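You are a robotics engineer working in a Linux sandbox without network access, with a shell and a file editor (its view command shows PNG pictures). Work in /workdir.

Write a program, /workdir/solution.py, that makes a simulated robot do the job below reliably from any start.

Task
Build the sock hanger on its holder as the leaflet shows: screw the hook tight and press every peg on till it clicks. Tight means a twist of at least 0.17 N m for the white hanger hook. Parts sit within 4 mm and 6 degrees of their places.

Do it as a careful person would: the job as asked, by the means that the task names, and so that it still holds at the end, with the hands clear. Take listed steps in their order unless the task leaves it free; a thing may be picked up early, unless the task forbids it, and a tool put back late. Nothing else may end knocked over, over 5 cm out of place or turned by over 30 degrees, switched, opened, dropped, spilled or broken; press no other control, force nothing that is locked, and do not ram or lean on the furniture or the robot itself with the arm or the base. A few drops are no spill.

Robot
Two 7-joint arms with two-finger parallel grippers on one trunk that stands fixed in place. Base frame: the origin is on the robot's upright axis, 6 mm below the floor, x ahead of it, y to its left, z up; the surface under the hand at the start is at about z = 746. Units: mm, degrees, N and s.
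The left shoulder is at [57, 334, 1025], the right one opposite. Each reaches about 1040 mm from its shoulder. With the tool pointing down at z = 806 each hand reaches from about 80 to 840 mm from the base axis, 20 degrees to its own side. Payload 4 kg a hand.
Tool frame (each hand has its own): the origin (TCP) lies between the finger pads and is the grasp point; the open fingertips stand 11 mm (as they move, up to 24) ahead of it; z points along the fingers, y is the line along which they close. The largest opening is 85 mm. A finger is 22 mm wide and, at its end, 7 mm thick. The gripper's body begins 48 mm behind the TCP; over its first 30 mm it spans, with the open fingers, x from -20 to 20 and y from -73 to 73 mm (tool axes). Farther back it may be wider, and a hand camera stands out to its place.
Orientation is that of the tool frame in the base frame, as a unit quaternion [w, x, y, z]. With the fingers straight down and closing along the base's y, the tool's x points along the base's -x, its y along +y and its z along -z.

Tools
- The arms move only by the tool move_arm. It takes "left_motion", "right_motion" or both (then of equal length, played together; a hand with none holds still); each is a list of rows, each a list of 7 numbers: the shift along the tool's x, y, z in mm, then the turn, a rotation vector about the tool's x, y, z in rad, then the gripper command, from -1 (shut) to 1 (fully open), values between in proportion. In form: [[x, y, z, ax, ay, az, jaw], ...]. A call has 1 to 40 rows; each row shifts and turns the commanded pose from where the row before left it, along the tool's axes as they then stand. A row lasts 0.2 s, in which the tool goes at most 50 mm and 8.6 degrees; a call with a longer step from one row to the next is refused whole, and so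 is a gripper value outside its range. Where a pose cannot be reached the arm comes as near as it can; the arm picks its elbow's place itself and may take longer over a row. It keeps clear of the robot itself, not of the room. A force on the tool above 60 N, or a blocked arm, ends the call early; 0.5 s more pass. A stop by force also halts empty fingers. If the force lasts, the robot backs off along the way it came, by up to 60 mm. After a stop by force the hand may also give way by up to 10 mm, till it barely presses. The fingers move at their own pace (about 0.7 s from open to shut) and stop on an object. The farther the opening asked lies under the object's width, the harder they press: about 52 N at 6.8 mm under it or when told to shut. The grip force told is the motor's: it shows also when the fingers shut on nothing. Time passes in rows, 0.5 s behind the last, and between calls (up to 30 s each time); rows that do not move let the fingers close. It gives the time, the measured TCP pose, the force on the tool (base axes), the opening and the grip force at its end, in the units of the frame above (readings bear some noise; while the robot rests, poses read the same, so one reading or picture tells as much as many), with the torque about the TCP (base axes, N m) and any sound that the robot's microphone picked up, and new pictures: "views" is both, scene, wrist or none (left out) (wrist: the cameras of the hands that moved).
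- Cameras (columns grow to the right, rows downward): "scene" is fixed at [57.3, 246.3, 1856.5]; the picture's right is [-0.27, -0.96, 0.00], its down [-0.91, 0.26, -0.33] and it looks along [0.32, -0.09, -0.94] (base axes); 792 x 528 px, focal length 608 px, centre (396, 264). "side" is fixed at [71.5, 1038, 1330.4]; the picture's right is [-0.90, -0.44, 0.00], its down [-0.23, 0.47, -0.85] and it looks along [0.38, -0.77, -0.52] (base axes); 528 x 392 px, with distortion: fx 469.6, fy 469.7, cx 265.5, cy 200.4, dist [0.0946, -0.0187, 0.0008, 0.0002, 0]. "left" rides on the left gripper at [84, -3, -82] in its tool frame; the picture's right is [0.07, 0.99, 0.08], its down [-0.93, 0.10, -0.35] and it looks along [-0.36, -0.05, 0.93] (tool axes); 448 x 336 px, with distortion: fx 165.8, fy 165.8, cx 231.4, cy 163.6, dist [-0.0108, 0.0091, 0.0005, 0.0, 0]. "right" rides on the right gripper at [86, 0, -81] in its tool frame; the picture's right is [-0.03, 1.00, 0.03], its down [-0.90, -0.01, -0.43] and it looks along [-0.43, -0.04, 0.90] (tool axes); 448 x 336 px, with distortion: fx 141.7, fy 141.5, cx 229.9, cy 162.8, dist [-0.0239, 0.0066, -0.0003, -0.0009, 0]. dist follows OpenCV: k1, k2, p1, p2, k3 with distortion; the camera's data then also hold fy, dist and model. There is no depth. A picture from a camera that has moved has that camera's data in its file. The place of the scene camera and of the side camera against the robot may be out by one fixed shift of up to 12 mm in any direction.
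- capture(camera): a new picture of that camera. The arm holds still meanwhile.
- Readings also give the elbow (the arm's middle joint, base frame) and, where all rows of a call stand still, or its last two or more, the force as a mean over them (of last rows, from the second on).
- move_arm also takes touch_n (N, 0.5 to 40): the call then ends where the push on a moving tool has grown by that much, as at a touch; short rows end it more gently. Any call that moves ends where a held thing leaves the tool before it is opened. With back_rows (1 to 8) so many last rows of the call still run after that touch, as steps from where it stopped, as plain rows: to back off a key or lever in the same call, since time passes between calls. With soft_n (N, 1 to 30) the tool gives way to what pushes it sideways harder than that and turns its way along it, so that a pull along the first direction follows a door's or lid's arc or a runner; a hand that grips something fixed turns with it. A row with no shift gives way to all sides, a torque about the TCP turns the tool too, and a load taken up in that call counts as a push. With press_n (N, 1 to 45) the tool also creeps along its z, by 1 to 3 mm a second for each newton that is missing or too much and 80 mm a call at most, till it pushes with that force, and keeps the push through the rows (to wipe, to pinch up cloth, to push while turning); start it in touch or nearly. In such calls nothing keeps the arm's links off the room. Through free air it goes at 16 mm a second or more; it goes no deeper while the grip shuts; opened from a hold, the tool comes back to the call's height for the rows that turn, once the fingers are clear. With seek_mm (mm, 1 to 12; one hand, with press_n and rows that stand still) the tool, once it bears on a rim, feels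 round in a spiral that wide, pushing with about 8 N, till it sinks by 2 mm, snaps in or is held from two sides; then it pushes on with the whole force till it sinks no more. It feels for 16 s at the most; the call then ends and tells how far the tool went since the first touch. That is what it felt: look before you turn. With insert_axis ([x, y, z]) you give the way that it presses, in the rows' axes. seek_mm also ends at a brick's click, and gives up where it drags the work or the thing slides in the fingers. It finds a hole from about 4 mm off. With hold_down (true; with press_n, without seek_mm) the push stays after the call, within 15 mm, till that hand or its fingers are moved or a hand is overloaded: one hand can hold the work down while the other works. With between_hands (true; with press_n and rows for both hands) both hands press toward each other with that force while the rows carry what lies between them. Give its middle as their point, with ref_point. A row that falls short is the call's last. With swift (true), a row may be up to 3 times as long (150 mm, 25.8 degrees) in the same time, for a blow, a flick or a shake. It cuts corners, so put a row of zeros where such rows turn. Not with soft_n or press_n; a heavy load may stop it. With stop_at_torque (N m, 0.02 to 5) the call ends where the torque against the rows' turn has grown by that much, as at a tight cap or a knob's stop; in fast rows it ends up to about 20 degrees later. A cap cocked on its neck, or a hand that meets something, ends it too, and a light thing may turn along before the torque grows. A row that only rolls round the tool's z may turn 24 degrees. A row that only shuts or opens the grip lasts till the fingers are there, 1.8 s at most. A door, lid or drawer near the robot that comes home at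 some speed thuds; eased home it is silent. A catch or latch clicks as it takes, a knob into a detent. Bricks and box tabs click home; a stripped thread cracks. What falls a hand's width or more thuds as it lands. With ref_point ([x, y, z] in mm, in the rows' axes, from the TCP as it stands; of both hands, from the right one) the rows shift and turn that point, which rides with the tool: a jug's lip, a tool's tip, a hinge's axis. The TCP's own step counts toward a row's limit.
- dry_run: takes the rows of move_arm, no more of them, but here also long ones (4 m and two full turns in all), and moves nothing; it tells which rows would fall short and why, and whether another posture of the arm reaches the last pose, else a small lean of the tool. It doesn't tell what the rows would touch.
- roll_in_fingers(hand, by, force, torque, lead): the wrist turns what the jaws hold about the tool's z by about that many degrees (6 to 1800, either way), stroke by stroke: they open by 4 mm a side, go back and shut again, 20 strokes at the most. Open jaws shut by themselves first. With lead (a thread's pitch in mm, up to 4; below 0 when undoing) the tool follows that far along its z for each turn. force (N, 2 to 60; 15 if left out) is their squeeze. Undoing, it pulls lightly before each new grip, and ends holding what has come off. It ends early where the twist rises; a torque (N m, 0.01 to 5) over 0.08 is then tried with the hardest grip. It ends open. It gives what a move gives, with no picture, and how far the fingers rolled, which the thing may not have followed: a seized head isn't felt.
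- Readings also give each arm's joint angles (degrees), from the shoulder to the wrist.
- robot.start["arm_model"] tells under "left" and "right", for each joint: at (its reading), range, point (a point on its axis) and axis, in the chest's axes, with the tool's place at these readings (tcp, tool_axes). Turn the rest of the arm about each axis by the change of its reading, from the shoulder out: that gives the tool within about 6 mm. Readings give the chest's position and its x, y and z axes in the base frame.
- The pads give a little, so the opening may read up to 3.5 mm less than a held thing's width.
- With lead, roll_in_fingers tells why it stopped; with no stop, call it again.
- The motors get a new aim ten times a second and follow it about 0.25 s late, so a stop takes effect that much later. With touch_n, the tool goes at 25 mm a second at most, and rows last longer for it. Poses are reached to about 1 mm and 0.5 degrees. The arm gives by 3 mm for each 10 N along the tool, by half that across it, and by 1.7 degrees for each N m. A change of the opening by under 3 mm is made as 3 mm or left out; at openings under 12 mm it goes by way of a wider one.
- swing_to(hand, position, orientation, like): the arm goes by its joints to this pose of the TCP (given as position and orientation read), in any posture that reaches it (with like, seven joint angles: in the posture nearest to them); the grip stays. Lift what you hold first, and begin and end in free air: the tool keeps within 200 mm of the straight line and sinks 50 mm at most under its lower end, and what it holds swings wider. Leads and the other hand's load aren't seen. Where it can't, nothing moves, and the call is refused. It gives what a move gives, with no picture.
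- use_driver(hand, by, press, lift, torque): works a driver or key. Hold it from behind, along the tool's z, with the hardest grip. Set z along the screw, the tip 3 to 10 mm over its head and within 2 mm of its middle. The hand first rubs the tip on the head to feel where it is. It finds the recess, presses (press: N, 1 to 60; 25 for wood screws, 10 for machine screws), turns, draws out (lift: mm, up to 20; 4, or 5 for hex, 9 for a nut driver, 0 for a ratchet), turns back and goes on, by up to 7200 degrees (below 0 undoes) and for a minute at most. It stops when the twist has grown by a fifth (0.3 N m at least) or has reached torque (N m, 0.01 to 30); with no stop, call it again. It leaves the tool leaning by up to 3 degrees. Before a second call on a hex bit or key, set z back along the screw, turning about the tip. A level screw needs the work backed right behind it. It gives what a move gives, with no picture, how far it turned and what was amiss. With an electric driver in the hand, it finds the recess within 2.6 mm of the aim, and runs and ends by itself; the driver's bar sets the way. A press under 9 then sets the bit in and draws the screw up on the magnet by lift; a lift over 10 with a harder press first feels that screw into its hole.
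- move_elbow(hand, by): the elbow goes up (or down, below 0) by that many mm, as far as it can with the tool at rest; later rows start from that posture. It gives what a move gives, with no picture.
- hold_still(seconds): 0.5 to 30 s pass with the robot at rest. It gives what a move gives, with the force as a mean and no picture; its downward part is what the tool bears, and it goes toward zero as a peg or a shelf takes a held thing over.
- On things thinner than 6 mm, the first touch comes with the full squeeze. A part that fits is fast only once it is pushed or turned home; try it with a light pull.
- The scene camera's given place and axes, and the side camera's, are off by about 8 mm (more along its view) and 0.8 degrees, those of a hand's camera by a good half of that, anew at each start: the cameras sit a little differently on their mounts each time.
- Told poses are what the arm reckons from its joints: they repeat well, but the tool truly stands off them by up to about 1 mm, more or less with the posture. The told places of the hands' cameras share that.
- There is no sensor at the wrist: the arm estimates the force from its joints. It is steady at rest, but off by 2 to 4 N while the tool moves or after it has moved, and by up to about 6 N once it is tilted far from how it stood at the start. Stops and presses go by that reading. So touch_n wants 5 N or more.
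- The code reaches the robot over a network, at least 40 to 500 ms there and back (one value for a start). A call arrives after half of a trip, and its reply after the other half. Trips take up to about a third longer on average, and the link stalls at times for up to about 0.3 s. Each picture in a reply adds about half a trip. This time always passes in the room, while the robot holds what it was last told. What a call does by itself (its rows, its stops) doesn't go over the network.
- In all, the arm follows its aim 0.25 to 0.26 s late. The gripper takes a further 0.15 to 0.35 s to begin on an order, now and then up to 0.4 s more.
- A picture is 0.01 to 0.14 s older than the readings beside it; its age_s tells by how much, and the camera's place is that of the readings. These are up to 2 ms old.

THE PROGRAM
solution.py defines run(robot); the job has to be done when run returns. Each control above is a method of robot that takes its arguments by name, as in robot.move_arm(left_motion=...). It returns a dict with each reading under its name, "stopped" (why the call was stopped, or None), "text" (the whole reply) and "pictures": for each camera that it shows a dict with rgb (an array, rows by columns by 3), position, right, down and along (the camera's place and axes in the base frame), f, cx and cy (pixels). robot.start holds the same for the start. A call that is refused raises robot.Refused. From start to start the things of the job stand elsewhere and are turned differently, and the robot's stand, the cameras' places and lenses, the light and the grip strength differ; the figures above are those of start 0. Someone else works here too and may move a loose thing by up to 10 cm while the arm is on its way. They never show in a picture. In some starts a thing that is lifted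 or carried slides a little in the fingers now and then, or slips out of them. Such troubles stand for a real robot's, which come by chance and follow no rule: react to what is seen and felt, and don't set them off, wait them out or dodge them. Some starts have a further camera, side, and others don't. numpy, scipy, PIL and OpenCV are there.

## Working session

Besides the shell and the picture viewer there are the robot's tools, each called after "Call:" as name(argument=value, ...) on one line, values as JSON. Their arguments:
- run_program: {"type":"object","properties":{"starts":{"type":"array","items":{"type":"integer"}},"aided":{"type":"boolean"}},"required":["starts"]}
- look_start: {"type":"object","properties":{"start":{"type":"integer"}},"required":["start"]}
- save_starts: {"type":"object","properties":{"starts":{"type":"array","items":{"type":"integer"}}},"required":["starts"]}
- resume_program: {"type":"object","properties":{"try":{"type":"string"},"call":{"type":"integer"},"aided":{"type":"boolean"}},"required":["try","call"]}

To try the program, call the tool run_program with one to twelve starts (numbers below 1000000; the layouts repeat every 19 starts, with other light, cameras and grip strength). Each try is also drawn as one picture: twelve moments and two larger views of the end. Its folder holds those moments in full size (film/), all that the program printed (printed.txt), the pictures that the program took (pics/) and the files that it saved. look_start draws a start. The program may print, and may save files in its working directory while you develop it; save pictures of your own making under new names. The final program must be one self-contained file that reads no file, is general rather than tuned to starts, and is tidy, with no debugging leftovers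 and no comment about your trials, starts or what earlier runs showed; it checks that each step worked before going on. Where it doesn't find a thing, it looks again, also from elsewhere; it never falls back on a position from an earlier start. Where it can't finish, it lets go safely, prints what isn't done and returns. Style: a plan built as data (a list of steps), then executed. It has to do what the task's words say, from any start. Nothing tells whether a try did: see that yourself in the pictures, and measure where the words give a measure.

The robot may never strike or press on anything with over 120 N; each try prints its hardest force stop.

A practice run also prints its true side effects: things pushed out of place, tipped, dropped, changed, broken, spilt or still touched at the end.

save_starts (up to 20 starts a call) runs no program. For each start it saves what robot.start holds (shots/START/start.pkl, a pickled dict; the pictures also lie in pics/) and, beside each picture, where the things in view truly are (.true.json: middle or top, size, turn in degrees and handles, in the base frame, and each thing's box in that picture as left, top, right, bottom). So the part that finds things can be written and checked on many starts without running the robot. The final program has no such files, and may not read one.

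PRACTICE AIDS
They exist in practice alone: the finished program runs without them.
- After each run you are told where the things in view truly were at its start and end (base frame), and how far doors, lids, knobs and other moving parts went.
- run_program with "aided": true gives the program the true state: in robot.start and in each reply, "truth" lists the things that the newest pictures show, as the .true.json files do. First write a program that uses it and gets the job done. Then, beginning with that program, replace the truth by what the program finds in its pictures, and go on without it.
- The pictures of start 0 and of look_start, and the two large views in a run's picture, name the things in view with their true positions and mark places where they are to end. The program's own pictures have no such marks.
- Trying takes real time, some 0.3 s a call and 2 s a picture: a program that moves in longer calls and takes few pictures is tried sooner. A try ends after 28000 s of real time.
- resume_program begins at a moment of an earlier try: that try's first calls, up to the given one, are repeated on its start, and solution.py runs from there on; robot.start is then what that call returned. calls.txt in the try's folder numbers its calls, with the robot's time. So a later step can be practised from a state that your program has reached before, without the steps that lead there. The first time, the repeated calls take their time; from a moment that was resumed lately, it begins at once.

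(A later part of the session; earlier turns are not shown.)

Call:
run_program(starts=[175,176,177,178,179,180,181,182,183,184,185,186])

```text
start 175: the program ran to its end; ended at 1539 s after 696 calls; force stops 0; side effects: none; picture: runs/044_start175/film.png
truly, at the start (base frame, mm): teal hanger arm middle [400.0, 376.0, 747.0], turned -167.0 degrees; teal hanger arm middle [294.0, 281.0, 747.0], turned -112.0 degrees; teal hanger arm middle [400.0, 474.0, 747.0], turned 9.0 degrees; teal hanger arm middle [519.0, 343.0, 747.0], turned -8.0 degrees; teal hanger arm middle [548.0, 437.0, 747.0], turned 2.0 degrees; teal hanger arm middle [316.0, 610.0, 747.0], turned 83.0 degrees; white hanger hook middle [456.0, 598.0, 769.0], turned 36.0 degrees; yellow sock peg middle [624.0, -120.0, 785.0], turned -98.0 degrees; yellow sock peg middle [382.0, -88.0, 785.0], turned -83.0 degrees; yellow sock peg middle [617.0, -173.0, 785.0], turned -98.0 degrees; yellow sock peg middle [396.0, -194.0, 785.0], turned -83.0 degrees; yellow sock peg middle [342.0, -201.0, 785.0], turned -83.0 degrees; yellow sock peg middle [564.0, -167.0, 785.0], turned -98.0 degrees; pink sock peg middle [577.0, -60.0, 785.0], turned -97.0 degrees; pink sock peg middle [329.0, -95.0, 785.0], turned -82.0 degrees; pink sock peg middle [630.0, -67.0, 785.0], turned -97.0 degrees
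truly, at the end (base frame, mm): teal hanger arm middle [433.0, 252.0, 842.0], turned 91.0 degrees; teal hanger arm middle [438.0, 79.0, 842.0], turned -87.0 degrees; teal hanger arm middle [358.0, 205.0, 842.0], turned 152.0 degrees; teal hanger arm middle [511.0, 125.0, 842.0], turned -27.0 degrees; teal hanger arm middle [361.0, 119.0, 842.0], turned -148.0 degrees; teal hanger arm middle [507.0, 211.0, 842.0], turned 32.0 degrees; white hanger hook middle [434.0, 165.0, 910.0], turned 180.0 degrees; yellow sock peg middle [434.0, 67.0, 815.0], turned -86.0 degrees; yellow sock peg middle [350.0, 214.0, 815.0], turned 153.0 degrees; yellow sock peg middle [349.0, 117.0, 815.0], turned -148.0 degrees; yellow sock peg middle [438.0, 263.0, 815.0], turned 90.0 degrees; yellow sock peg middle [520.0, 213.0, 815.0], turned 33.0 degrees; yellow sock peg middle [519.0, 116.0, 815.0], turned -28.0 degrees; pink sock peg middle [310.0, 236.0, 815.0], turned 151.0 degrees; pink sock peg middle [437.0, 310.0, 815.0], turned 93.0 degrees; pink sock peg middle [310.0, 93.0, 815.0], turned -149.0 degrees
The hanger is built.

start 176: the program ran to its end; ended at 1297 s after 565 calls; force stops 0; side effects: none; picture: runs/044_start176/film.png
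truly, at the start (base frame, mm): teal hanger arm middle [352.0, 130.0, 747.0], turned -12.0 degrees; teal hanger arm middle [421.0, 81.0, 747.0], turned 6.0 degrees; teal hanger arm middle [429.0, 249.0, 747.0], turned 79.0 degrees; teal hanger arm middle [365.0, 246.0, 747.0], turned 76.0 degrees; teal hanger arm middle [527.0, 98.0, 747.0], turned 60.0 degrees; teal hanger arm middle [469.0, 223.0, 747.0], turned -91.0 degrees; white hanger hook middle [535.0, 289.0, 768.0], turned -56.0 degrees; yellow sock peg middle [457.0, -374.0, 783.0], turned -87.0 degrees; yellow sock peg middle [341.0, -340.0, 783.0], turned -96.0 degrees; yellow sock peg middle [454.0, -324.0, 783.0], turned -87.0 degrees; yellow sock peg middle [336.0, -390.0, 783.0], turned -96.0 degrees; yellow sock peg middle [409.0, -427.0, 783.0], turned -87.0 degrees; yellow sock peg middle [332.0, -440.0, 783.0], turned -96.0 degrees; pink sock peg middle [403.0, -327.0, 783.0], turned -87.0 degrees; pink sock peg middle [286.0, -385.0, 783.0], turned -96.0 degrees; pink sock peg middle [406.0, -377.0, 783.0], turned -87.0 degrees
truly, at the end (base frame, mm): teal hanger arm middle [494.0, -126.0, 837.0], turned -36.0 degrees; teal hanger arm middle [419.0, -160.0, 837.0], turned -96.0 degrees; teal hanger arm middle [435.0, 2.0, 837.0], turned 85.0 degrees; teal hanger arm middle [501.0, -45.0, 837.0], turned 25.0 degrees; teal hanger arm middle [362.0, -32.0, 837.0], turned 144.0 degrees; teal hanger arm middle [354.0, -113.0, 837.0], turned -155.0 degrees; white hanger hook middle [428.0, -79.0, 900.0], turned -28.0 degrees; yellow sock peg middle [355.0, -22.0, 811.0], turned 144.0 degrees; yellow sock peg middle [413.0, -170.0, 811.0], turned -96.0 degrees; yellow sock peg middle [440.0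, 12.0, 811.0], turned 84.0 degrees; yellow sock peg middle [500.0, -136.0, 811.0], turned -35.0 degrees; yellow sock peg middle [342.0, -113.0, 811.0], turned -155.0 degrees; yellow sock peg middle [513.0, -44.0, 811.0], turned 25.0 degrees; pink sock peg middle [303.0, -131.0, 811.0], turned -156.0 degrees; pink sock peg middle [408.0, -213.0, 811.0], turned -97.0 degrees; pink sock peg middle [552.0, -26.0, 811.0], turned 24.0 degrees
The hanger is built.

start 177: the program ran to its end; ended at 1663 s after 692 calls; force stops 0; side effects: none; picture: runs/044_start177/film.png
truly, at the start (base frame, mm): teal hanger arm middle [494.0, 195.0, 755.0], turned -34.0 degrees; teal hanger arm middle [345.0, 189.0, 755.0], turned -16.0 degrees; teal hanger arm middle [370.0, 283.0, 755.0], turned -13.0 degrees; teal hanger arm middle [529.0, 434.0, 755.0], turned 83.0 degrees; teal hanger arm middle [640.0, -43.0, 755.0], turned -106.0 degrees; teal hanger arm middle [288.0, 70.0, 755.0], turned 97.0 degrees; white hanger hook middle [414.0, 416.0, 776.0], turned -152.0 degrees; yellow sock peg middle [508.0, -167.0, 792.0], turned -121.0 degrees; yellow sock peg middle [378.0, -244.0, 792.0], turned -88.0 degrees; yellow sock peg middle [328.0, -298.0, 792.0], turned -88.0 degrees; yellow sock peg middle [379.0, -296.0, 792.0], turned -88.0 degrees; yellow sock peg middle [452.0, -254.0, 792.0], turned -121.0 degrees; yellow sock peg middle [381.0, -348.0, 792.0], turned -88.0 degrees; pink sock peg middle [496.0, -283.0, 792.0], turned -123.0 degrees; pink sock peg middle [552.0, -195.0, 792.0], turned -123.0 degrees; pink sock peg middle [480.0, -211.0, 792.0], turned -123.0 degrees
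truly, at the end (base frame, mm): teal hanger arm middle [362.0, -35.0, 847.0], turned -151.0 degrees; teal hanger arm middle [435.0, 90.0, 847.0], turned 90.0 degrees; teal hanger arm middle [435.0, -77.0, 847.0], turned -90.0 degrees; teal hanger arm middle [507.0, 49.0, 847.0], turned 30.0 degrees; teal hanger arm middle [508.0, -35.0, 847.0], turned -30.0 degrees; teal hanger arm middle [363.0, 49.0, 847.0], turned 149.0 degrees; white hanger hook middle [435.0, 7.0, 913.0], turned -95.0 degrees; yellow sock peg middle [430.0, -88.0, 821.0], turned -89.0 degrees; yellow sock peg middle [440.0, 101.0, 821.0], turned 89.0 degrees; yellow sock peg middle [515.0, -45.0, 821.0], turned -29.0 degrees; yellow sock peg middle [356.0, 59.0, 821.0], turned 150.0 degrees; yellow sock peg middle [519.0, 50.0, 821.0], turned 32.0 degrees; yellow sock peg middle [350.0, -36.0, 821.0], turned -150.0 degrees; pink sock peg middle [558.0, 73.0, 821.0], turned 29.0 degrees; pink sock peg middle [312.0, -58.0, 821.0], turned -151.0 degrees; pink sock peg middle [317.0, 82.0, 821.0], turned 151.0 degrees
Could not fit arm 6 yet: the arm or a thing near it is not where it was seen
The hanger is built.

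start 178: the program ran to its end; ended at 1602 s after 699 calls; force stops 0; side effects: none; picture: runs/044_start178/film.png
truly, at the start (base frame, mm): teal hanger arm middle [312.0, 390.0, 750.0], turned -171.0 degrees; teal hanger arm middle [257.0, 66.0, 750.0], turned -128.0 degrees; teal hanger arm middle [306.0, 330.0, 750.0], turned -8.0 degrees; teal hanger arm middle [579.0, -57.0, 750.0], turned -62.0 degrees; teal hanger arm middle [544.0, 183.0, 750.0], turned 156.0 degrees; teal hanger arm middle [483.0, 387.0, 750.0], turned 111.0 degrees; white hanger hook middle [359.0, 223.0, 771.0], turned -14.0 degrees; pink sock peg middle [365.0, -275.0, 786.0], turned -94.0 degrees; pink sock peg middle [492.0, -243.0, 786.0], turned -105.0 degrees; pink sock peg middle [370.0, -174.0, 786.0], turned -94.0 degrees; pink sock peg middle [554.0, -207.0, 786.0], turned -105.0 degrees; pink sock peg middle [541.0, -256.0, 786.0], turned -102.0 degrees; pink sock peg middle [319.0, -172.0, 786.0], turned -94.0 degrees; yellow sock peg middle [367.0, -225.0, 786.0], turned -93.0 degrees; yellow sock peg middle [567.0, -158.0, 786.0], turned -103.0 degrees; yellow sock peg middle [317.0, -222.0, 786.0], turned -93.0 degrees
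truly, at the end (base frame, mm): teal hanger arm middle [346.0, 72.0, 840.0], turned 149.0 degrees; teal hanger arm middle [345.0, -11.0, 840.0], turned -150.0 degrees; teal hanger arm middle [415.0, -52.0, 840.0], turned -90.0 degrees; teal hanger arm middle [485.0, -13.0, 840.0], turned -31.0 degrees; teal hanger arm middle [418.0, 111.0, 840.0], turned 88.0 degrees; teal hanger arm middle [487.0, 68.0, 840.0], turned 28.0 degrees; white hanger hook middle [415.0, 29.0, 904.0], turned 141.0 degrees; pink sock peg middle [423.0, 121.0, 814.0], turned 88.0 degrees; pink sock peg middle [499.0, 69.0, 814.0], turned 30.0 degrees; pink sock peg middle [333.0, -12.0, 814.0], turned -150.0 degrees; pink sock peg middle [492.0, -23.0, 814.0], turned -30.0 degrees; pink sock peg middle [339.0, 81.0, 814.0], turned 150.0 degrees; pink sock peg middle [410.0, -63.0, 814.0], turned -90.0 degrees; yellow sock peg middle [537.0, 90.0, 814.0], turned 29.0 degrees; yellow sock peg middle [302.0, 104.0, 814.0], turned 150.0 degrees; yellow sock peg middle [529.0, -45.0, 814.0], turned -31.0 degrees
The hanger is built.

start 179: the program ran to its end; ended at 1725 s after 792 calls; force stops 0; side effects: none; picture: runs/044_start179/film.png
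truly, at the start (base frame, mm): teal hanger arm middle [470.0, 236.0, 750.0], turned 14.0 degrees; teal hanger arm middle [321.0, 486.0, 750.0], turned 104.0 degrees; teal hanger arm middle [344.0, 171.0, 750.0], turned -134.0 degrees; teal hanger arm middle [286.0, 295.0, 750.0], turned 99.0 degrees; teal hanger arm middle [642.0, 132.0, 750.0], turned 1.0 degrees; teal hanger arm middle [374.0, 377.0, 750.0], turned -175.0 degrees; white hanger hook middle [629.0, 438.0, 770.0], turned 70.0 degrees; pink sock peg middle [522.0, -212.0, 785.0], turned -107.0 degrees; pink sock peg middle [409.0, -202.0, 785.0], turned -89.0 degrees; pink sock peg middle [359.0, -202.0, 785.0], turned -89.0 degrees; pink sock peg middle [555.0, -274.0, 785.0], turned -107.0 degrees; pink sock peg middle [409.0, -252.0, 785.0], turned -87.0 degrees; pink sock peg middle [359.0, -251.0, 785.0], turned -89.0 degrees; yellow sock peg middle [508.0, -259.0, 785.0], turned -109.0 degrees; yellow sock peg middle [493.0, -307.0, 785.0], turned -109.0 degrees; yellow sock peg middle [540.0, -322.0, 785.0], turned -109.0 degrees
truly, at the end (base frame, mm): teal hanger arm middle [542.0, 96.0, 838.0], turned 28.0 degrees; teal hanger arm middle [540.0, 17.0, 838.0], turned -30.0 degrees; teal hanger arm middle [470.0, -23.0, 838.0], turned -90.0 degrees; teal hanger arm middle [474.0, 138.0, 838.0], turned 88.0 degrees; teal hanger arm middle [403.0, 100.0, 838.0], turned 148.0 degrees; teal hanger arm middle [401.0, 19.0, 838.0], turned -151.0 degrees; white hanger hook middle [471.0, 58.0, 901.0], turned 21.0 degrees; pink sock peg middle [465.0, -33.0, 812.0], turned -91.0 degrees; pink sock peg middle [396.0, 109.0, 812.0], turned 149.0 degrees; pink sock peg middle [553.0, 97.0,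 812.0], turned 29.0 degrees; pink sock peg middle [547.0, 8.0, 812.0], turned -31.0 degrees; pink sock peg middle [479.0, 149.0, 812.0], turned 90.0 degrees; pink sock peg middle [389.0, 18.0, 812.0], turned -150.0 degrees; yellow sock peg middle [481.0, 192.0, 812.0], turned 88.0 degrees; yellow sock peg middle [584.0, -14.0, 812.0], turned -30.0 degrees; yellow sock peg middle [591.0, 117.0, 812.0], turned 29.0 degrees
Could not fit arm 1 yet: the arm or a thing near it is not where it was seen
The hanger is built.

start 180: the program ran to its end; ended at 1570 s after 685 calls; force stops 0; side effects: none; picture: runs/044_start180/film.png
truly, at the start (base frame, mm): teal hanger arm middle [387.0, 174.0, 746.0], turned -9.0 degrees; teal hanger arm middle [408.0, 397.0, 746.0], turned 152.0 degrees; teal hanger arm middle [249.0, 352.0, 746.0], turned 103.0 degrees; teal hanger arm middle [286.0, 98.0, 746.0], turned 175.0 degrees; teal hanger arm middle [559.0, -44.0, 746.0], turned -93.0 degrees; teal hanger arm middle [551.0, 135.0, 746.0], turned -115.0 degrees; white hanger hook middle [362.0, 270.0, 768.0], turned -14.0 degrees; pink sock peg middle [563.0, -231.0, 784.0], turned -128.0 degrees; pink sock peg middle [360.0, -373.0, 784.0], turned -58.0 degrees; pink sock peg middle [302.0, -283.0, 784.0], turned -58.0 degrees; pink sock peg middle [331.0, -328.0, 784.0], turned -58.0 degrees; pink sock peg middle [286.0, -356.0, 784.0], turned -58.0 degrees; pink sock peg middle [315.0, -401.0, 784.0], turned -58.0 degrees; yellow sock peg middle [257.0, -311.0, 784.0], turned -58.0 degrees; yellow sock peg middle [530.0, -273.0, 784.0], turned -128.0 degrees; yellow sock peg middle [497.0, -315.0, 784.0], turned -128.0 degrees
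truly, at the end (base frame, mm): teal hanger arm middle [481.0, -90.0, 841.0], turned -29.0 degrees; teal hanger arm middle [481.0, -6.0, 841.0], turned 30.0 degrees; teal hanger arm middle [406.0, 38.0, 841.0], turned 90.0 degrees; teal hanger arm middle [332.0, -5.0, 841.0], turned 150.0 degrees; teal hanger arm middle [407.0, -134.0, 841.0], turned -89.0 degrees; teal hanger arm middle [332.0, -91.0, 841.0], turned -150.0 degrees; white hanger hook middle [406.0, -48.0, 908.0], turned -67.0 degrees; pink sock peg middle [402.0, -146.0, 814.0], turned -88.0 degrees; pink sock peg middle [320.0, -93.0, 814.0], turned -150.0 degrees; pink sock peg middle [489.0, -100.0, 814.0], turned -29.0 degrees; pink sock peg middle [325.0, 5.0, 814.0], turned 150.0 degrees; pink sock peg middle [494.0, -5.0, 814.0], turned 30.0 degrees; pink sock peg middle [411.0, 49.0, 814.0], turned 90.0 degrees; yellow sock peg middle [411.0, 95.0, 814.0], turned 90.0 degrees; yellow sock peg middle [280.0, -116.0, 814.0], turned -153.0 degrees; yellow sock peg middle [534.0, 18.0, 814.0], turned 30.0 degrees
The hanger is built.

start 181: the program ran to its end; ended at 1665 s after 671 calls; force stops 0; side effects: none; picture: runs/044_start181/film.png
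truly, at the start (base frame, mm): teal hanger arm middle [358.0, 122.0, 756.0], turned 68.0 degrees; teal hanger arm middle [370.0, 249.0, 756.0], turned 3.0 degrees; teal hanger arm middle [414.0, 313.0, 756.0], turned 0.0 degrees; teal hanger arm middle [493.0, 158.0, 756.0], turned -3.0 degrees; teal hanger arm middle [546.0, 242.0, 756.0], turned -5.0 degrees; teal hanger arm middle [370.0, 381.0, 756.0], turned 10.0 degrees; white hanger hook middle [515.0, 440.0, 777.0], turned 69.0 degrees; pink sock peg middle [382.0, -239.0, 792.0], turned -101.0 degrees; pink sock peg middle [581.0, -188.0, 792.0], turned -76.0 degrees; pink sock peg middle [422.0, -301.0, 792.0], turned -101.0 degrees; pink sock peg middle [594.0, -239.0, 792.0], turned -76.0 degrees; pink sock peg middle [531.0, -201.0, 792.0], turned -76.0 degrees; pink sock peg middle [607.0, -290.0, 792.0], turned -76.0 degrees; yellow sock peg middle [393.0, -188.0, 792.0], turned -102.0 degrees; yellow sock peg middle [444.0, -199.0, 792.0], turned -102.0 degrees; yellow sock peg middle [433.0, -250.0, 792.0], turned -102.0 degrees
truly, at the end (base frame, mm): teal hanger arm middle [569.0, 48.0, 849.0], turned 31.0 degrees; teal hanger arm middle [495.0, 89.0, 849.0], turned 90.0 degrees; teal hanger arm middle [570.0, -36.0, 849.0], turned -29.0 degrees; teal hanger arm middle [422.0, 46.0, 849.0], turned 151.0 degrees; teal hanger arm middle [423.0, -39.0, 849.0], turned -150.0 degrees; teal hanger arm middle [497.0, -80.0, 849.0], turned -89.0 degrees; white hanger hook middle [496.0, 5.0, 915.0], turned 30.0 degrees; pink sock peg middle [493.0, -91.0, 822.0], turned -87.0 degrees; pink sock peg middle [581.0, 49.0, 822.0], turned 31.0 degrees; pink sock peg middle [578.0, -46.0, 822.0],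 turned -28.0 degrees; pink sock peg middle [415.0, 55.0, 822.0], turned 152.0 degrees; pink sock peg middle [500.0, 101.0, 822.0], turned 91.0 degrees; pink sock peg middle [411.0, -40.0, 822.0], turned -149.0 degrees; yellow sock peg middle [500.0, 146.0, 822.0], turned 92.0 degrees; yellow sock peg middle [620.0, 73.0, 822.0], turned 33.0 degrees; yellow sock peg middle [494.0, -137.0, 822.0], turned -89.0 degrees
Could not fit arm 1 yet: the right hand was stopped: stopped (right hand): the held thing left the tool; the commanded pose is now the measured one
Could not fit arm 1 yet: the arm did not come out
The hanger is built.

start 182: the program ran to its end; ended at 1819 s after 752 calls; force stops 0; side effects: none; picture: runs/044_start182/film.png
truly, at the start (base frame, mm): teal hanger arm middle [412.0, 274.0, 750.0], turned -60.0 degrees; teal hanger arm middle [440.0, 455.0, 750.0], turned 45.0 degrees; teal hanger arm middle [501.0, 349.0, 750.0], turned -12.0 degrees; teal hanger arm middle [639.0, 268.0, 750.0], turned -104.0 degrees; teal hanger arm middle [746.0, 415.0, 750.0], turned -60.0 degrees; teal hanger arm middle [560.0, 248.0, 750.0], turned -70.0 degrees; white hanger hook middle [537.0, 423.0, 794.0], turned -52.0 degrees; pink sock peg middle [366.0, -123.0, 787.0], turned -102.0 degrees; pink sock peg middle [394.0, -238.0, 787.0], turned -103.0 degrees; pink sock peg middle [495.0, -308.0, 787.0], turned -122.0 degrees; pink sock peg middle [417.0, -135.0, 787.0], turned -103.0 degrees; pink sock peg middle [451.0, -279.0, 787.0], turned -122.0 degrees; pink sock peg middle [523.0, -263.0, 787.0], turned -122.0 degrees; yellow sock peg middle [507.0, -191.0, 787.0], turned -123.0 degrees; yellow sock peg middle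 [479.0, -235.0, 787.0], turned -123.0 degrees; yellow sock peg middle [354.0, -175.0, 787.0], turned -103.0 degrees
truly, at the end (base frame, mm): teal hanger arm middle [455.0, 26.0, 843.0], turned -156.0 degrees; teal hanger arm middle [611.0, 95.0, 843.0], turned 24.0 degrees; teal hanger arm middle [602.0, 11.0, 843.0], turned -35.0 degrees; teal hanger arm middle [542.0, 145.0, 843.0], turned 84.0 degrees; teal hanger arm middle [465.0, 112.0, 843.0], turned 142.0 degrees; teal hanger arm middle [525.0, -24.0, 843.0], turned -95.0 degrees; white hanger hook middle [533.0, 61.0, 910.0], turned 79.0 degrees; pink sock peg middle [548.0, 156.0, 816.0], turned 84.0 degrees; pink sock peg middle [443.0, 26.0, 816.0], turned -155.0 degrees; pink sock peg middle [459.0, 123.0, 816.0], turned 143.0 degrees; pink sock peg middle [623.0, 95.0, 816.0], turned 25.0 degrees; pink sock peg middle [608.0, 1.0, 816.0], turned -35.0 degrees; pink sock peg middle [519.0, -34.0, 816.0], turned -95.0 degrees; yellow sock peg middle [402.0, 7.0, 816.0], turned -156.0 degrees; yellow sock peg middle [515.0, -80.0, 816.0], turned -95.0 degrees; yellow sock peg middle [552.0, 201.0, 816.0], turned 85.0 degrees
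The hanger is built.

start 183: the program ran to its end; ended at 1462 s after 536 calls; force stops 0; side effects: none; picture: runs/044_start183/film.png
truly, at the start (base frame, mm): teal hanger arm middle [377.0, 243.0, 740.0], turned -9.0 degrees; teal hanger arm middle [389.0, 303.0, 740.0], turned -12.0 degrees; teal hanger arm middle [347.0, 382.0, 740.0], turned 16.0 degrees; teal hanger arm middle [590.0, 260.0, 740.0], turned -166.0 degrees; teal hanger arm middle [591.0, 323.0, 740.0], turned -1.0 degrees; teal hanger arm middle [605.0, 181.0, 740.0], turned -19.0 degrees; white hanger hook middle [614.0, -151.0, 760.0], turned -111.0 degrees; pink sock peg middle [458.0, 522.0, 774.0], turned 139.0 degrees; pink sock peg middle [472.0, -254.0, 774.0], turned -62.0 degrees; pink sock peg middle [449.0, -212.0, 774.0], turned -63.0 degrees; pink sock peg middle [407.0, -235.0, 774.0], turned -63.0 degrees; pink sock peg middle [416.0, 621.0, 774.0], turned 139.0 degrees; pink sock peg middle [421.0, 553.0, 774.0], turned 139.0 degrees; yellow sock peg middle [452.0, 590.0, 774.0], turned 141.0 degrees; yellow sock peg middle [426.0, -170.0, 774.0], turned -62.0 degrees; yellow sock peg middle [384.0, 585.0, 774.0], turned 141.0 degrees
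truly, at the end (base frame, mm): teal hanger arm middle [544.0, 114.0, 826.0], turned 37.0 degrees; teal hanger arm middle [552.0, 36.0, 826.0], turned -24.0 degrees; teal hanger arm middle [473.0, 145.0, 826.0], turned 96.0 degrees; teal hanger arm middle [410.0, 98.0, 826.0], turned 157.0 degrees; teal hanger arm middle [418.0, 22.0, 826.0], turned -144.0 degrees; teal hanger arm middle [490.0, -10.0, 826.0], turned -83.0 degrees; white hanger hook middle [481.0, 68.0, 887.0], turned 135.0 degrees; pink sock peg middle [477.0, 156.0, 801.0], turned 96.0 degrees; pink sock peg middle [402.0, 106.0, 801.0], turned 156.0 degrees; pink sock peg middle [487.0, -21.0, 801.0], turned -82.0 degrees; pink sock peg middle [560.0, 28.0, 801.0], turned -24.0 degrees; pink sock peg middle [407.0, 19.0, 801.0], turned -143.0 degrees; pink sock peg middle [554.0, 117.0, 801.0], turned 37.0 degrees; yellow sock peg middle [588.0, 142.0, 801.0], turned 37.0 degrees; yellow sock peg middle [374.0, -5.0, 801.0], turned -145.0 degrees; yellow sock peg middle [364.0, 122.0, 801.0], turned 158.0 degrees
The hanger is built.

start 184: the program ran to its end; ended at 1768 s after 699 calls; force stops 0; side effects: none; picture: runs/044_start184/film.png
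truly, at the start (base frame, mm): teal hanger arm middle [489.0, 55.0, 757.0], turned -21.0 degrees; teal hanger arm middle [505.0, 115.0, 757.0], turned 3.0 degrees; teal hanger arm middle [495.0, 206.0, 757.0], turned -17.0 degrees; teal hanger arm middle [725.0, 90.0, 757.0], turned -33.0 degrees; teal hanger arm middle [597.0, 188.0, 757.0], turned 88.0 degrees; teal hanger arm middle [864.0, 238.0, 757.0], turned -7.0 degrees; white hanger hook middle [664.0, -379.0, 777.0], turned -108.0 degrees; pink sock peg middle [609.0, -385.0, 792.0], turned -74.0 degrees; pink sock peg middle [586.0, -289.0, 792.0], turned -74.0 degrees; pink sock peg middle [471.0, 368.0, 792.0], turned -117.0 degrees; pink sock peg middle [561.0, -397.0, 792.0], turned -74.0 degrees; pink sock peg middle [536.0, 393.0, 792.0], turned -114.0 degrees; pink sock peg middle [516.0, 348.0, 792.0], turned -114.0 degrees; yellow sock peg middle [538.0, -301.0, 792.0], turned -76.0 degrees; yellow sock peg middle [451.0, 323.0, 792.0], turned -116.0 degrees; yellow sock peg middle [491.0, 413.0, 792.0], turned -116.0 degrees
truly, at the end (base frame, mm): teal hanger arm middle [580.0, -148.0, 844.0], turned -143.0 degrees; teal hanger arm middle [653.0, -181.0, 844.0], turned -84.0 degrees; teal hanger arm middle [637.0, -22.0, 844.0], turned 95.0 degrees; teal hanger arm middle [572.0, -69.0, 844.0], turned 156.0 degrees; teal hanger arm middle [707.0, -52.0, 844.0], turned 38.0 degrees; teal hanger arm middle [717.0, -133.0, 844.0], turned -24.0 degrees; white hanger hook middle [644.0, -101.0, 907.0], turned -119.0 degrees; pink sock peg middle [649.0, -191.0, 819.0], turned -83.0 degrees; pink sock peg middle [569.0, -151.0, 819.0], turned -143.0 degrees; pink sock peg middle [565.0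, -60.0, 819.0], turned 157.0 degrees; pink sock peg middle [725.0, -142.0, 819.0], turned -23.0 degrees; pink sock peg middle [719.0, -50.0, 819.0], turned 42.0 degrees; pink sock peg middle [641.0, -11.0, 819.0], turned 93.0 degrees; yellow sock peg middle [535.0, -176.0, 819.0], turned -143.0 degrees; yellow sock peg middle [526.0, -42.0, 819.0], turned 155.0 degrees; yellow sock peg middle [752.0, -24.0, 819.0], turned 37.0 degrees
Could not find all parts yet: not found: 1 peg
Could not fit arm 4 yet: the left hand was stopped: stopped in row 4 (left hand): the held thing left the tool; the commanded pose is now the measured one
Could not press on outer peg 6 yet: the left hand was stopped: stopped (left hand): the held thing left the tool; the commanded pose is now the measured one
The hanger is built.

start 185: the program ran to its end; ended at 1573 s after 731 calls; force stops 0; side effects: none; picture: runs/044_start185/film.png
truly, at the start (base frame, mm): teal hanger arm middle [662.0, 182.0, 760.0], turned -12.0 degrees; teal hanger arm middle [586.0, 263.0, 760.0], turned 7.0 degrees; teal hanger arm middle [478.0, 148.0, 760.0], turned -87.0 degrees; teal hanger arm middle [758.0, 333.0, 760.0], turned 171.0 degrees; teal hanger arm middle [439.0, 341.0, 760.0], turned 58.0 degrees; teal hanger arm middle [772.0, 186.0, 760.0], turned 92.0 degrees; white hanger hook middle [548.0, -334.0, 782.0], turned 116.0 degrees; pink sock peg middle [590.0, 405.0, 798.0], turned 118.0 degrees; pink sock peg middle [770.0, -283.0, 798.0], turned -101.0 degrees; pink sock peg middle [568.0, 331.0, 798.0], turned 118.0 degrees; pink sock peg middle [760.0, -337.0, 798.0], turned -101.0 degrees; pink sock peg middle [696.0, -380.0, 798.0], turned -101.0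 degrees; pink sock peg middle [750.0, -390.0, 798.0], turned -101.0 degrees; yellow sock peg middle [706.0, -326.0, 798.0], turned -101.0 degrees; yellow sock peg middle [616.0, 357.0, 798.0], turned 118.0 degrees; yellow sock peg middle [717.0, -273.0, 798.0], turned -101.0 degrees
truly, at the end (base frame, mm): teal hanger arm middle [543.0, 19.0, 857.0], turned 156.0 degrees; teal hanger arm middle [704.0, -52.0, 857.0], turned -24.0 degrees; teal hanger arm middle [633.0, -104.0, 857.0], turned -83.0 degrees; teal hanger arm middle [552.0, -69.0, 857.0], turned -143.0 degrees; teal hanger arm middle [694.0, 36.0, 857.0], turned 36.0 degrees; teal hanger arm middle [613.0, 71.0, 857.0], turned 96.0 degrees; white hanger hook middle [623.0, -16.0, 926.0], turned 87.0 degrees; pink sock peg middle [706.0, 39.0, 829.0], turned 37.0 degrees; pink sock peg middle [629.0, -116.0, 829.0], turned -84.0 degrees; pink sock peg middle [617.0, 83.0, 829.0], turned 97.0 degrees; pink sock peg middle [540.0, -72.0, 829.0], turned -142.0 degrees; pink sock peg middle [534.0, 28.0, 829.0], turned 157.0 degrees; pink sock peg middle [712.0, -60.0, 829.0], turned -23.0 degrees; yellow sock peg middle [635.0, -163.0, 829.0], turned -82.0 degrees; yellow sock peg middle [491.0, 47.0, 829.0], turned 156.0 degrees; yellow sock peg middle [502.0, -100.0, 829.0], turned -143.0 degrees
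The hanger is built.

start 186: the program ran to its end; ended at 1608 s after 746 calls; force stops 0; side effects: none; picture: runs/044_start186/film.png
truly, at the start (base frame, mm): teal hanger arm middle [381.0, 126.0, 757.0], turned -146.0 degrees; teal hanger arm middle [345.0, 223.0, 757.0], turned 163.0 degrees; teal hanger arm middle [308.0, 399.0, 757.0], turned 142.0 degrees; teal hanger arm middle [539.0, 174.0, 757.0], turned 5.0 degrees; teal hanger arm middle [254.0, -44.0, 757.0], turned -74.0 degrees; teal hanger arm middle [501.0, 255.0, 757.0], turned -40.0 degrees; white hanger hook middle [527.0, -219.0, 779.0], turned -96.0 degrees; yellow sock peg middle [274.0, -229.0, 795.0], turned -63.0 degrees; yellow sock peg middle [491.0, 475.0, 795.0], turned -110.0 degrees; yellow sock peg middle [298.0, -277.0, 795.0], turned -63.0 degrees; yellow sock peg middle [322.0, -205.0, 795.0], turned -63.0 degrees; yellow sock peg middle [505.0, 355.0, 795.0], turned -110.0 degrees; yellow sock peg middle [370.0, -301.0, 795.0], turned -62.0 degrees; pink sock peg middle [346.0, -253.0, 795.0], turned -63.0 degrees; pink sock peg middle [542.0, 456.0, 795.0], turned -110.0 degrees; pink sock peg middle [473.0, 424.0, 795.0], turned -110.0 degrees
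truly, at the end (base frame, mm): teal hanger arm middle [340.0, -64.0, 853.0], turned -153.0 degrees; teal hanger arm middle [423.0, 62.0, 853.0], turned 86.0 degrees; teal hanger arm middle [344.0, 22.0, 853.0], turned 148.0 degrees; teal hanger arm middle [495.0, 14.0, 853.0], turned 27.0 degrees; teal hanger arm middle [490.0, -71.0, 853.0], turned -32.0 degrees; teal hanger arm middle [414.0, -111.0, 853.0], turned -92.0 degrees; white hanger hook middle [417.0, -25.0, 921.0], turned 113.0 degrees; yellow sock peg middle [408.0, -122.0, 825.0], turned -92.0 degrees; yellow sock peg middle [337.0, 33.0, 825.0], turned 149.0 degrees; yellow sock peg middle [497.0, -82.0, 825.0], turned -32.0 degrees; yellow sock peg middle [507.0, 15.0, 825.0], turned 27.0 degrees; yellow sock peg middle [328.0, -65.0, 825.0], turned -152.0 degrees; yellow sock peg middle [430.0, 73.0, 825.0], turned 86.0 degrees; pink sock peg middle [406.0, -169.0, 825.0], turned -93.0 degrees; pink sock peg middle [432.0, 120.0, 825.0], turned 86.0 degrees; pink sock peg middle [298.0, 57.0, 825.0], turned 148.0 degrees
The hanger is built.
```

```bash
cd /workdir && cmp solution.py final_044.py && echo same && ls runs | tail -15 && wc solution.py && ls runs/044_start184
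```

```text
same
042_start173
042_start174
043_start159
044_start175
044_start176
044_start177
044_start178
044_start179
044_start180
044_start181
044_start182
044_start183
044_start184
044_start185
044_start186
  2414  14885 125324 solution.py
calls.txt
film
film.png
pics
printed.txt
solution.py
```

View /workdir/runs/044_start184/film.png

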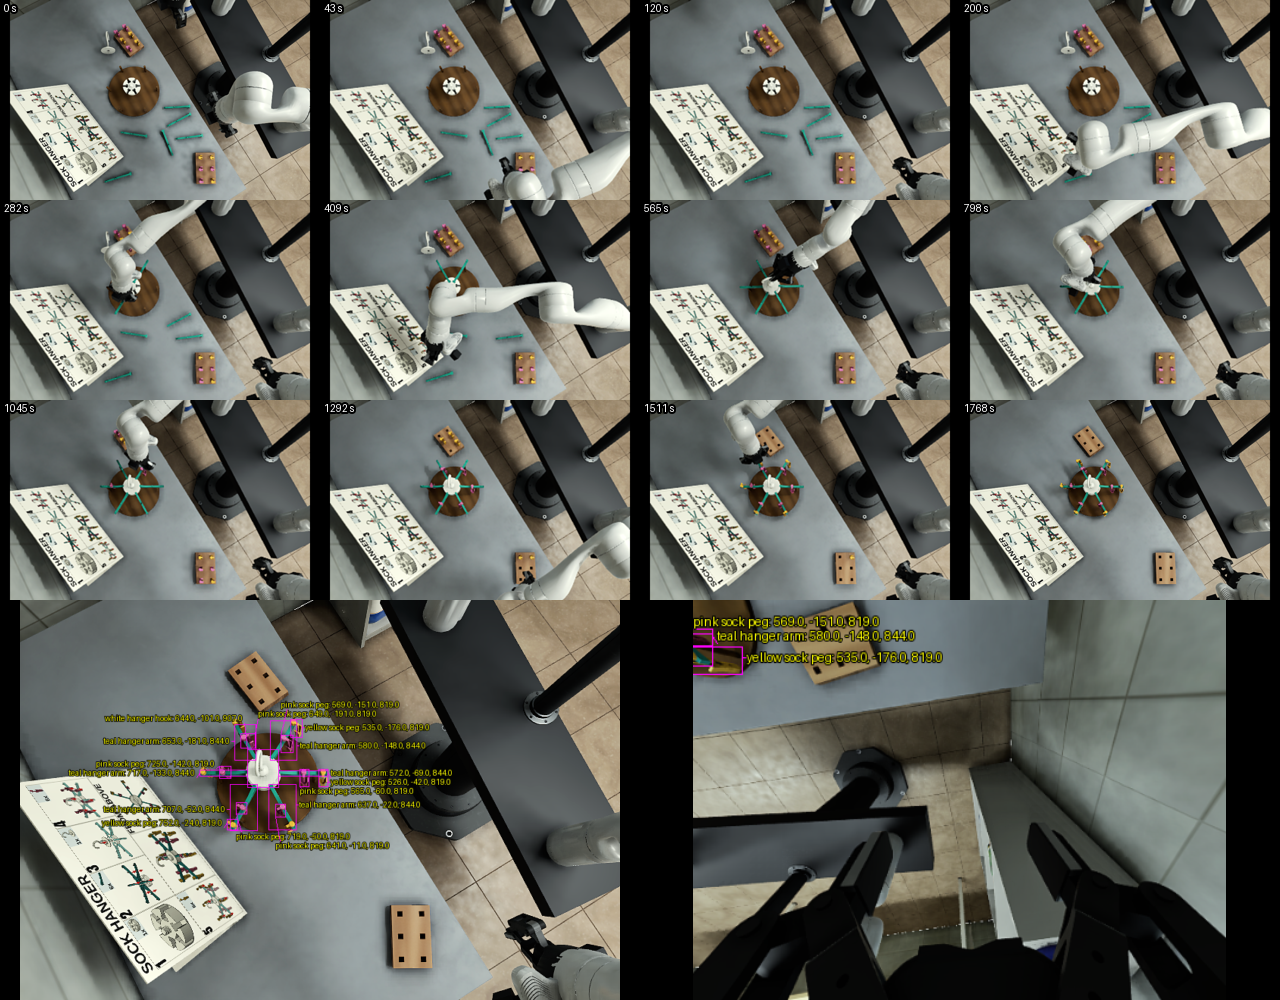

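```bash
cd /workdir && cat runs/044_start184/printed.txt | tail -80; ls runs/044_start184/film
```

```text
Could not find all parts yet: not found: 1 peg
Could not fit arm 4 yet: the left hand was stopped: stopped in row 4 (left hand): the held thing left the tool; the commanded pose is now the measured one
Could not press on outer peg 6 yet: the left hand was stopped: stopped (left hand): the held thing left the tool; the commanded pose is now the measured one
The hanger is built.
00_0s.png
01_43s.png
02_120s.png
03_200s.png
04_282s.png
05_409s.png
06_565s.png
07_798s.png
08_1045s.png
09_1292s.png
10_1511s.png
11_1768s.png
```

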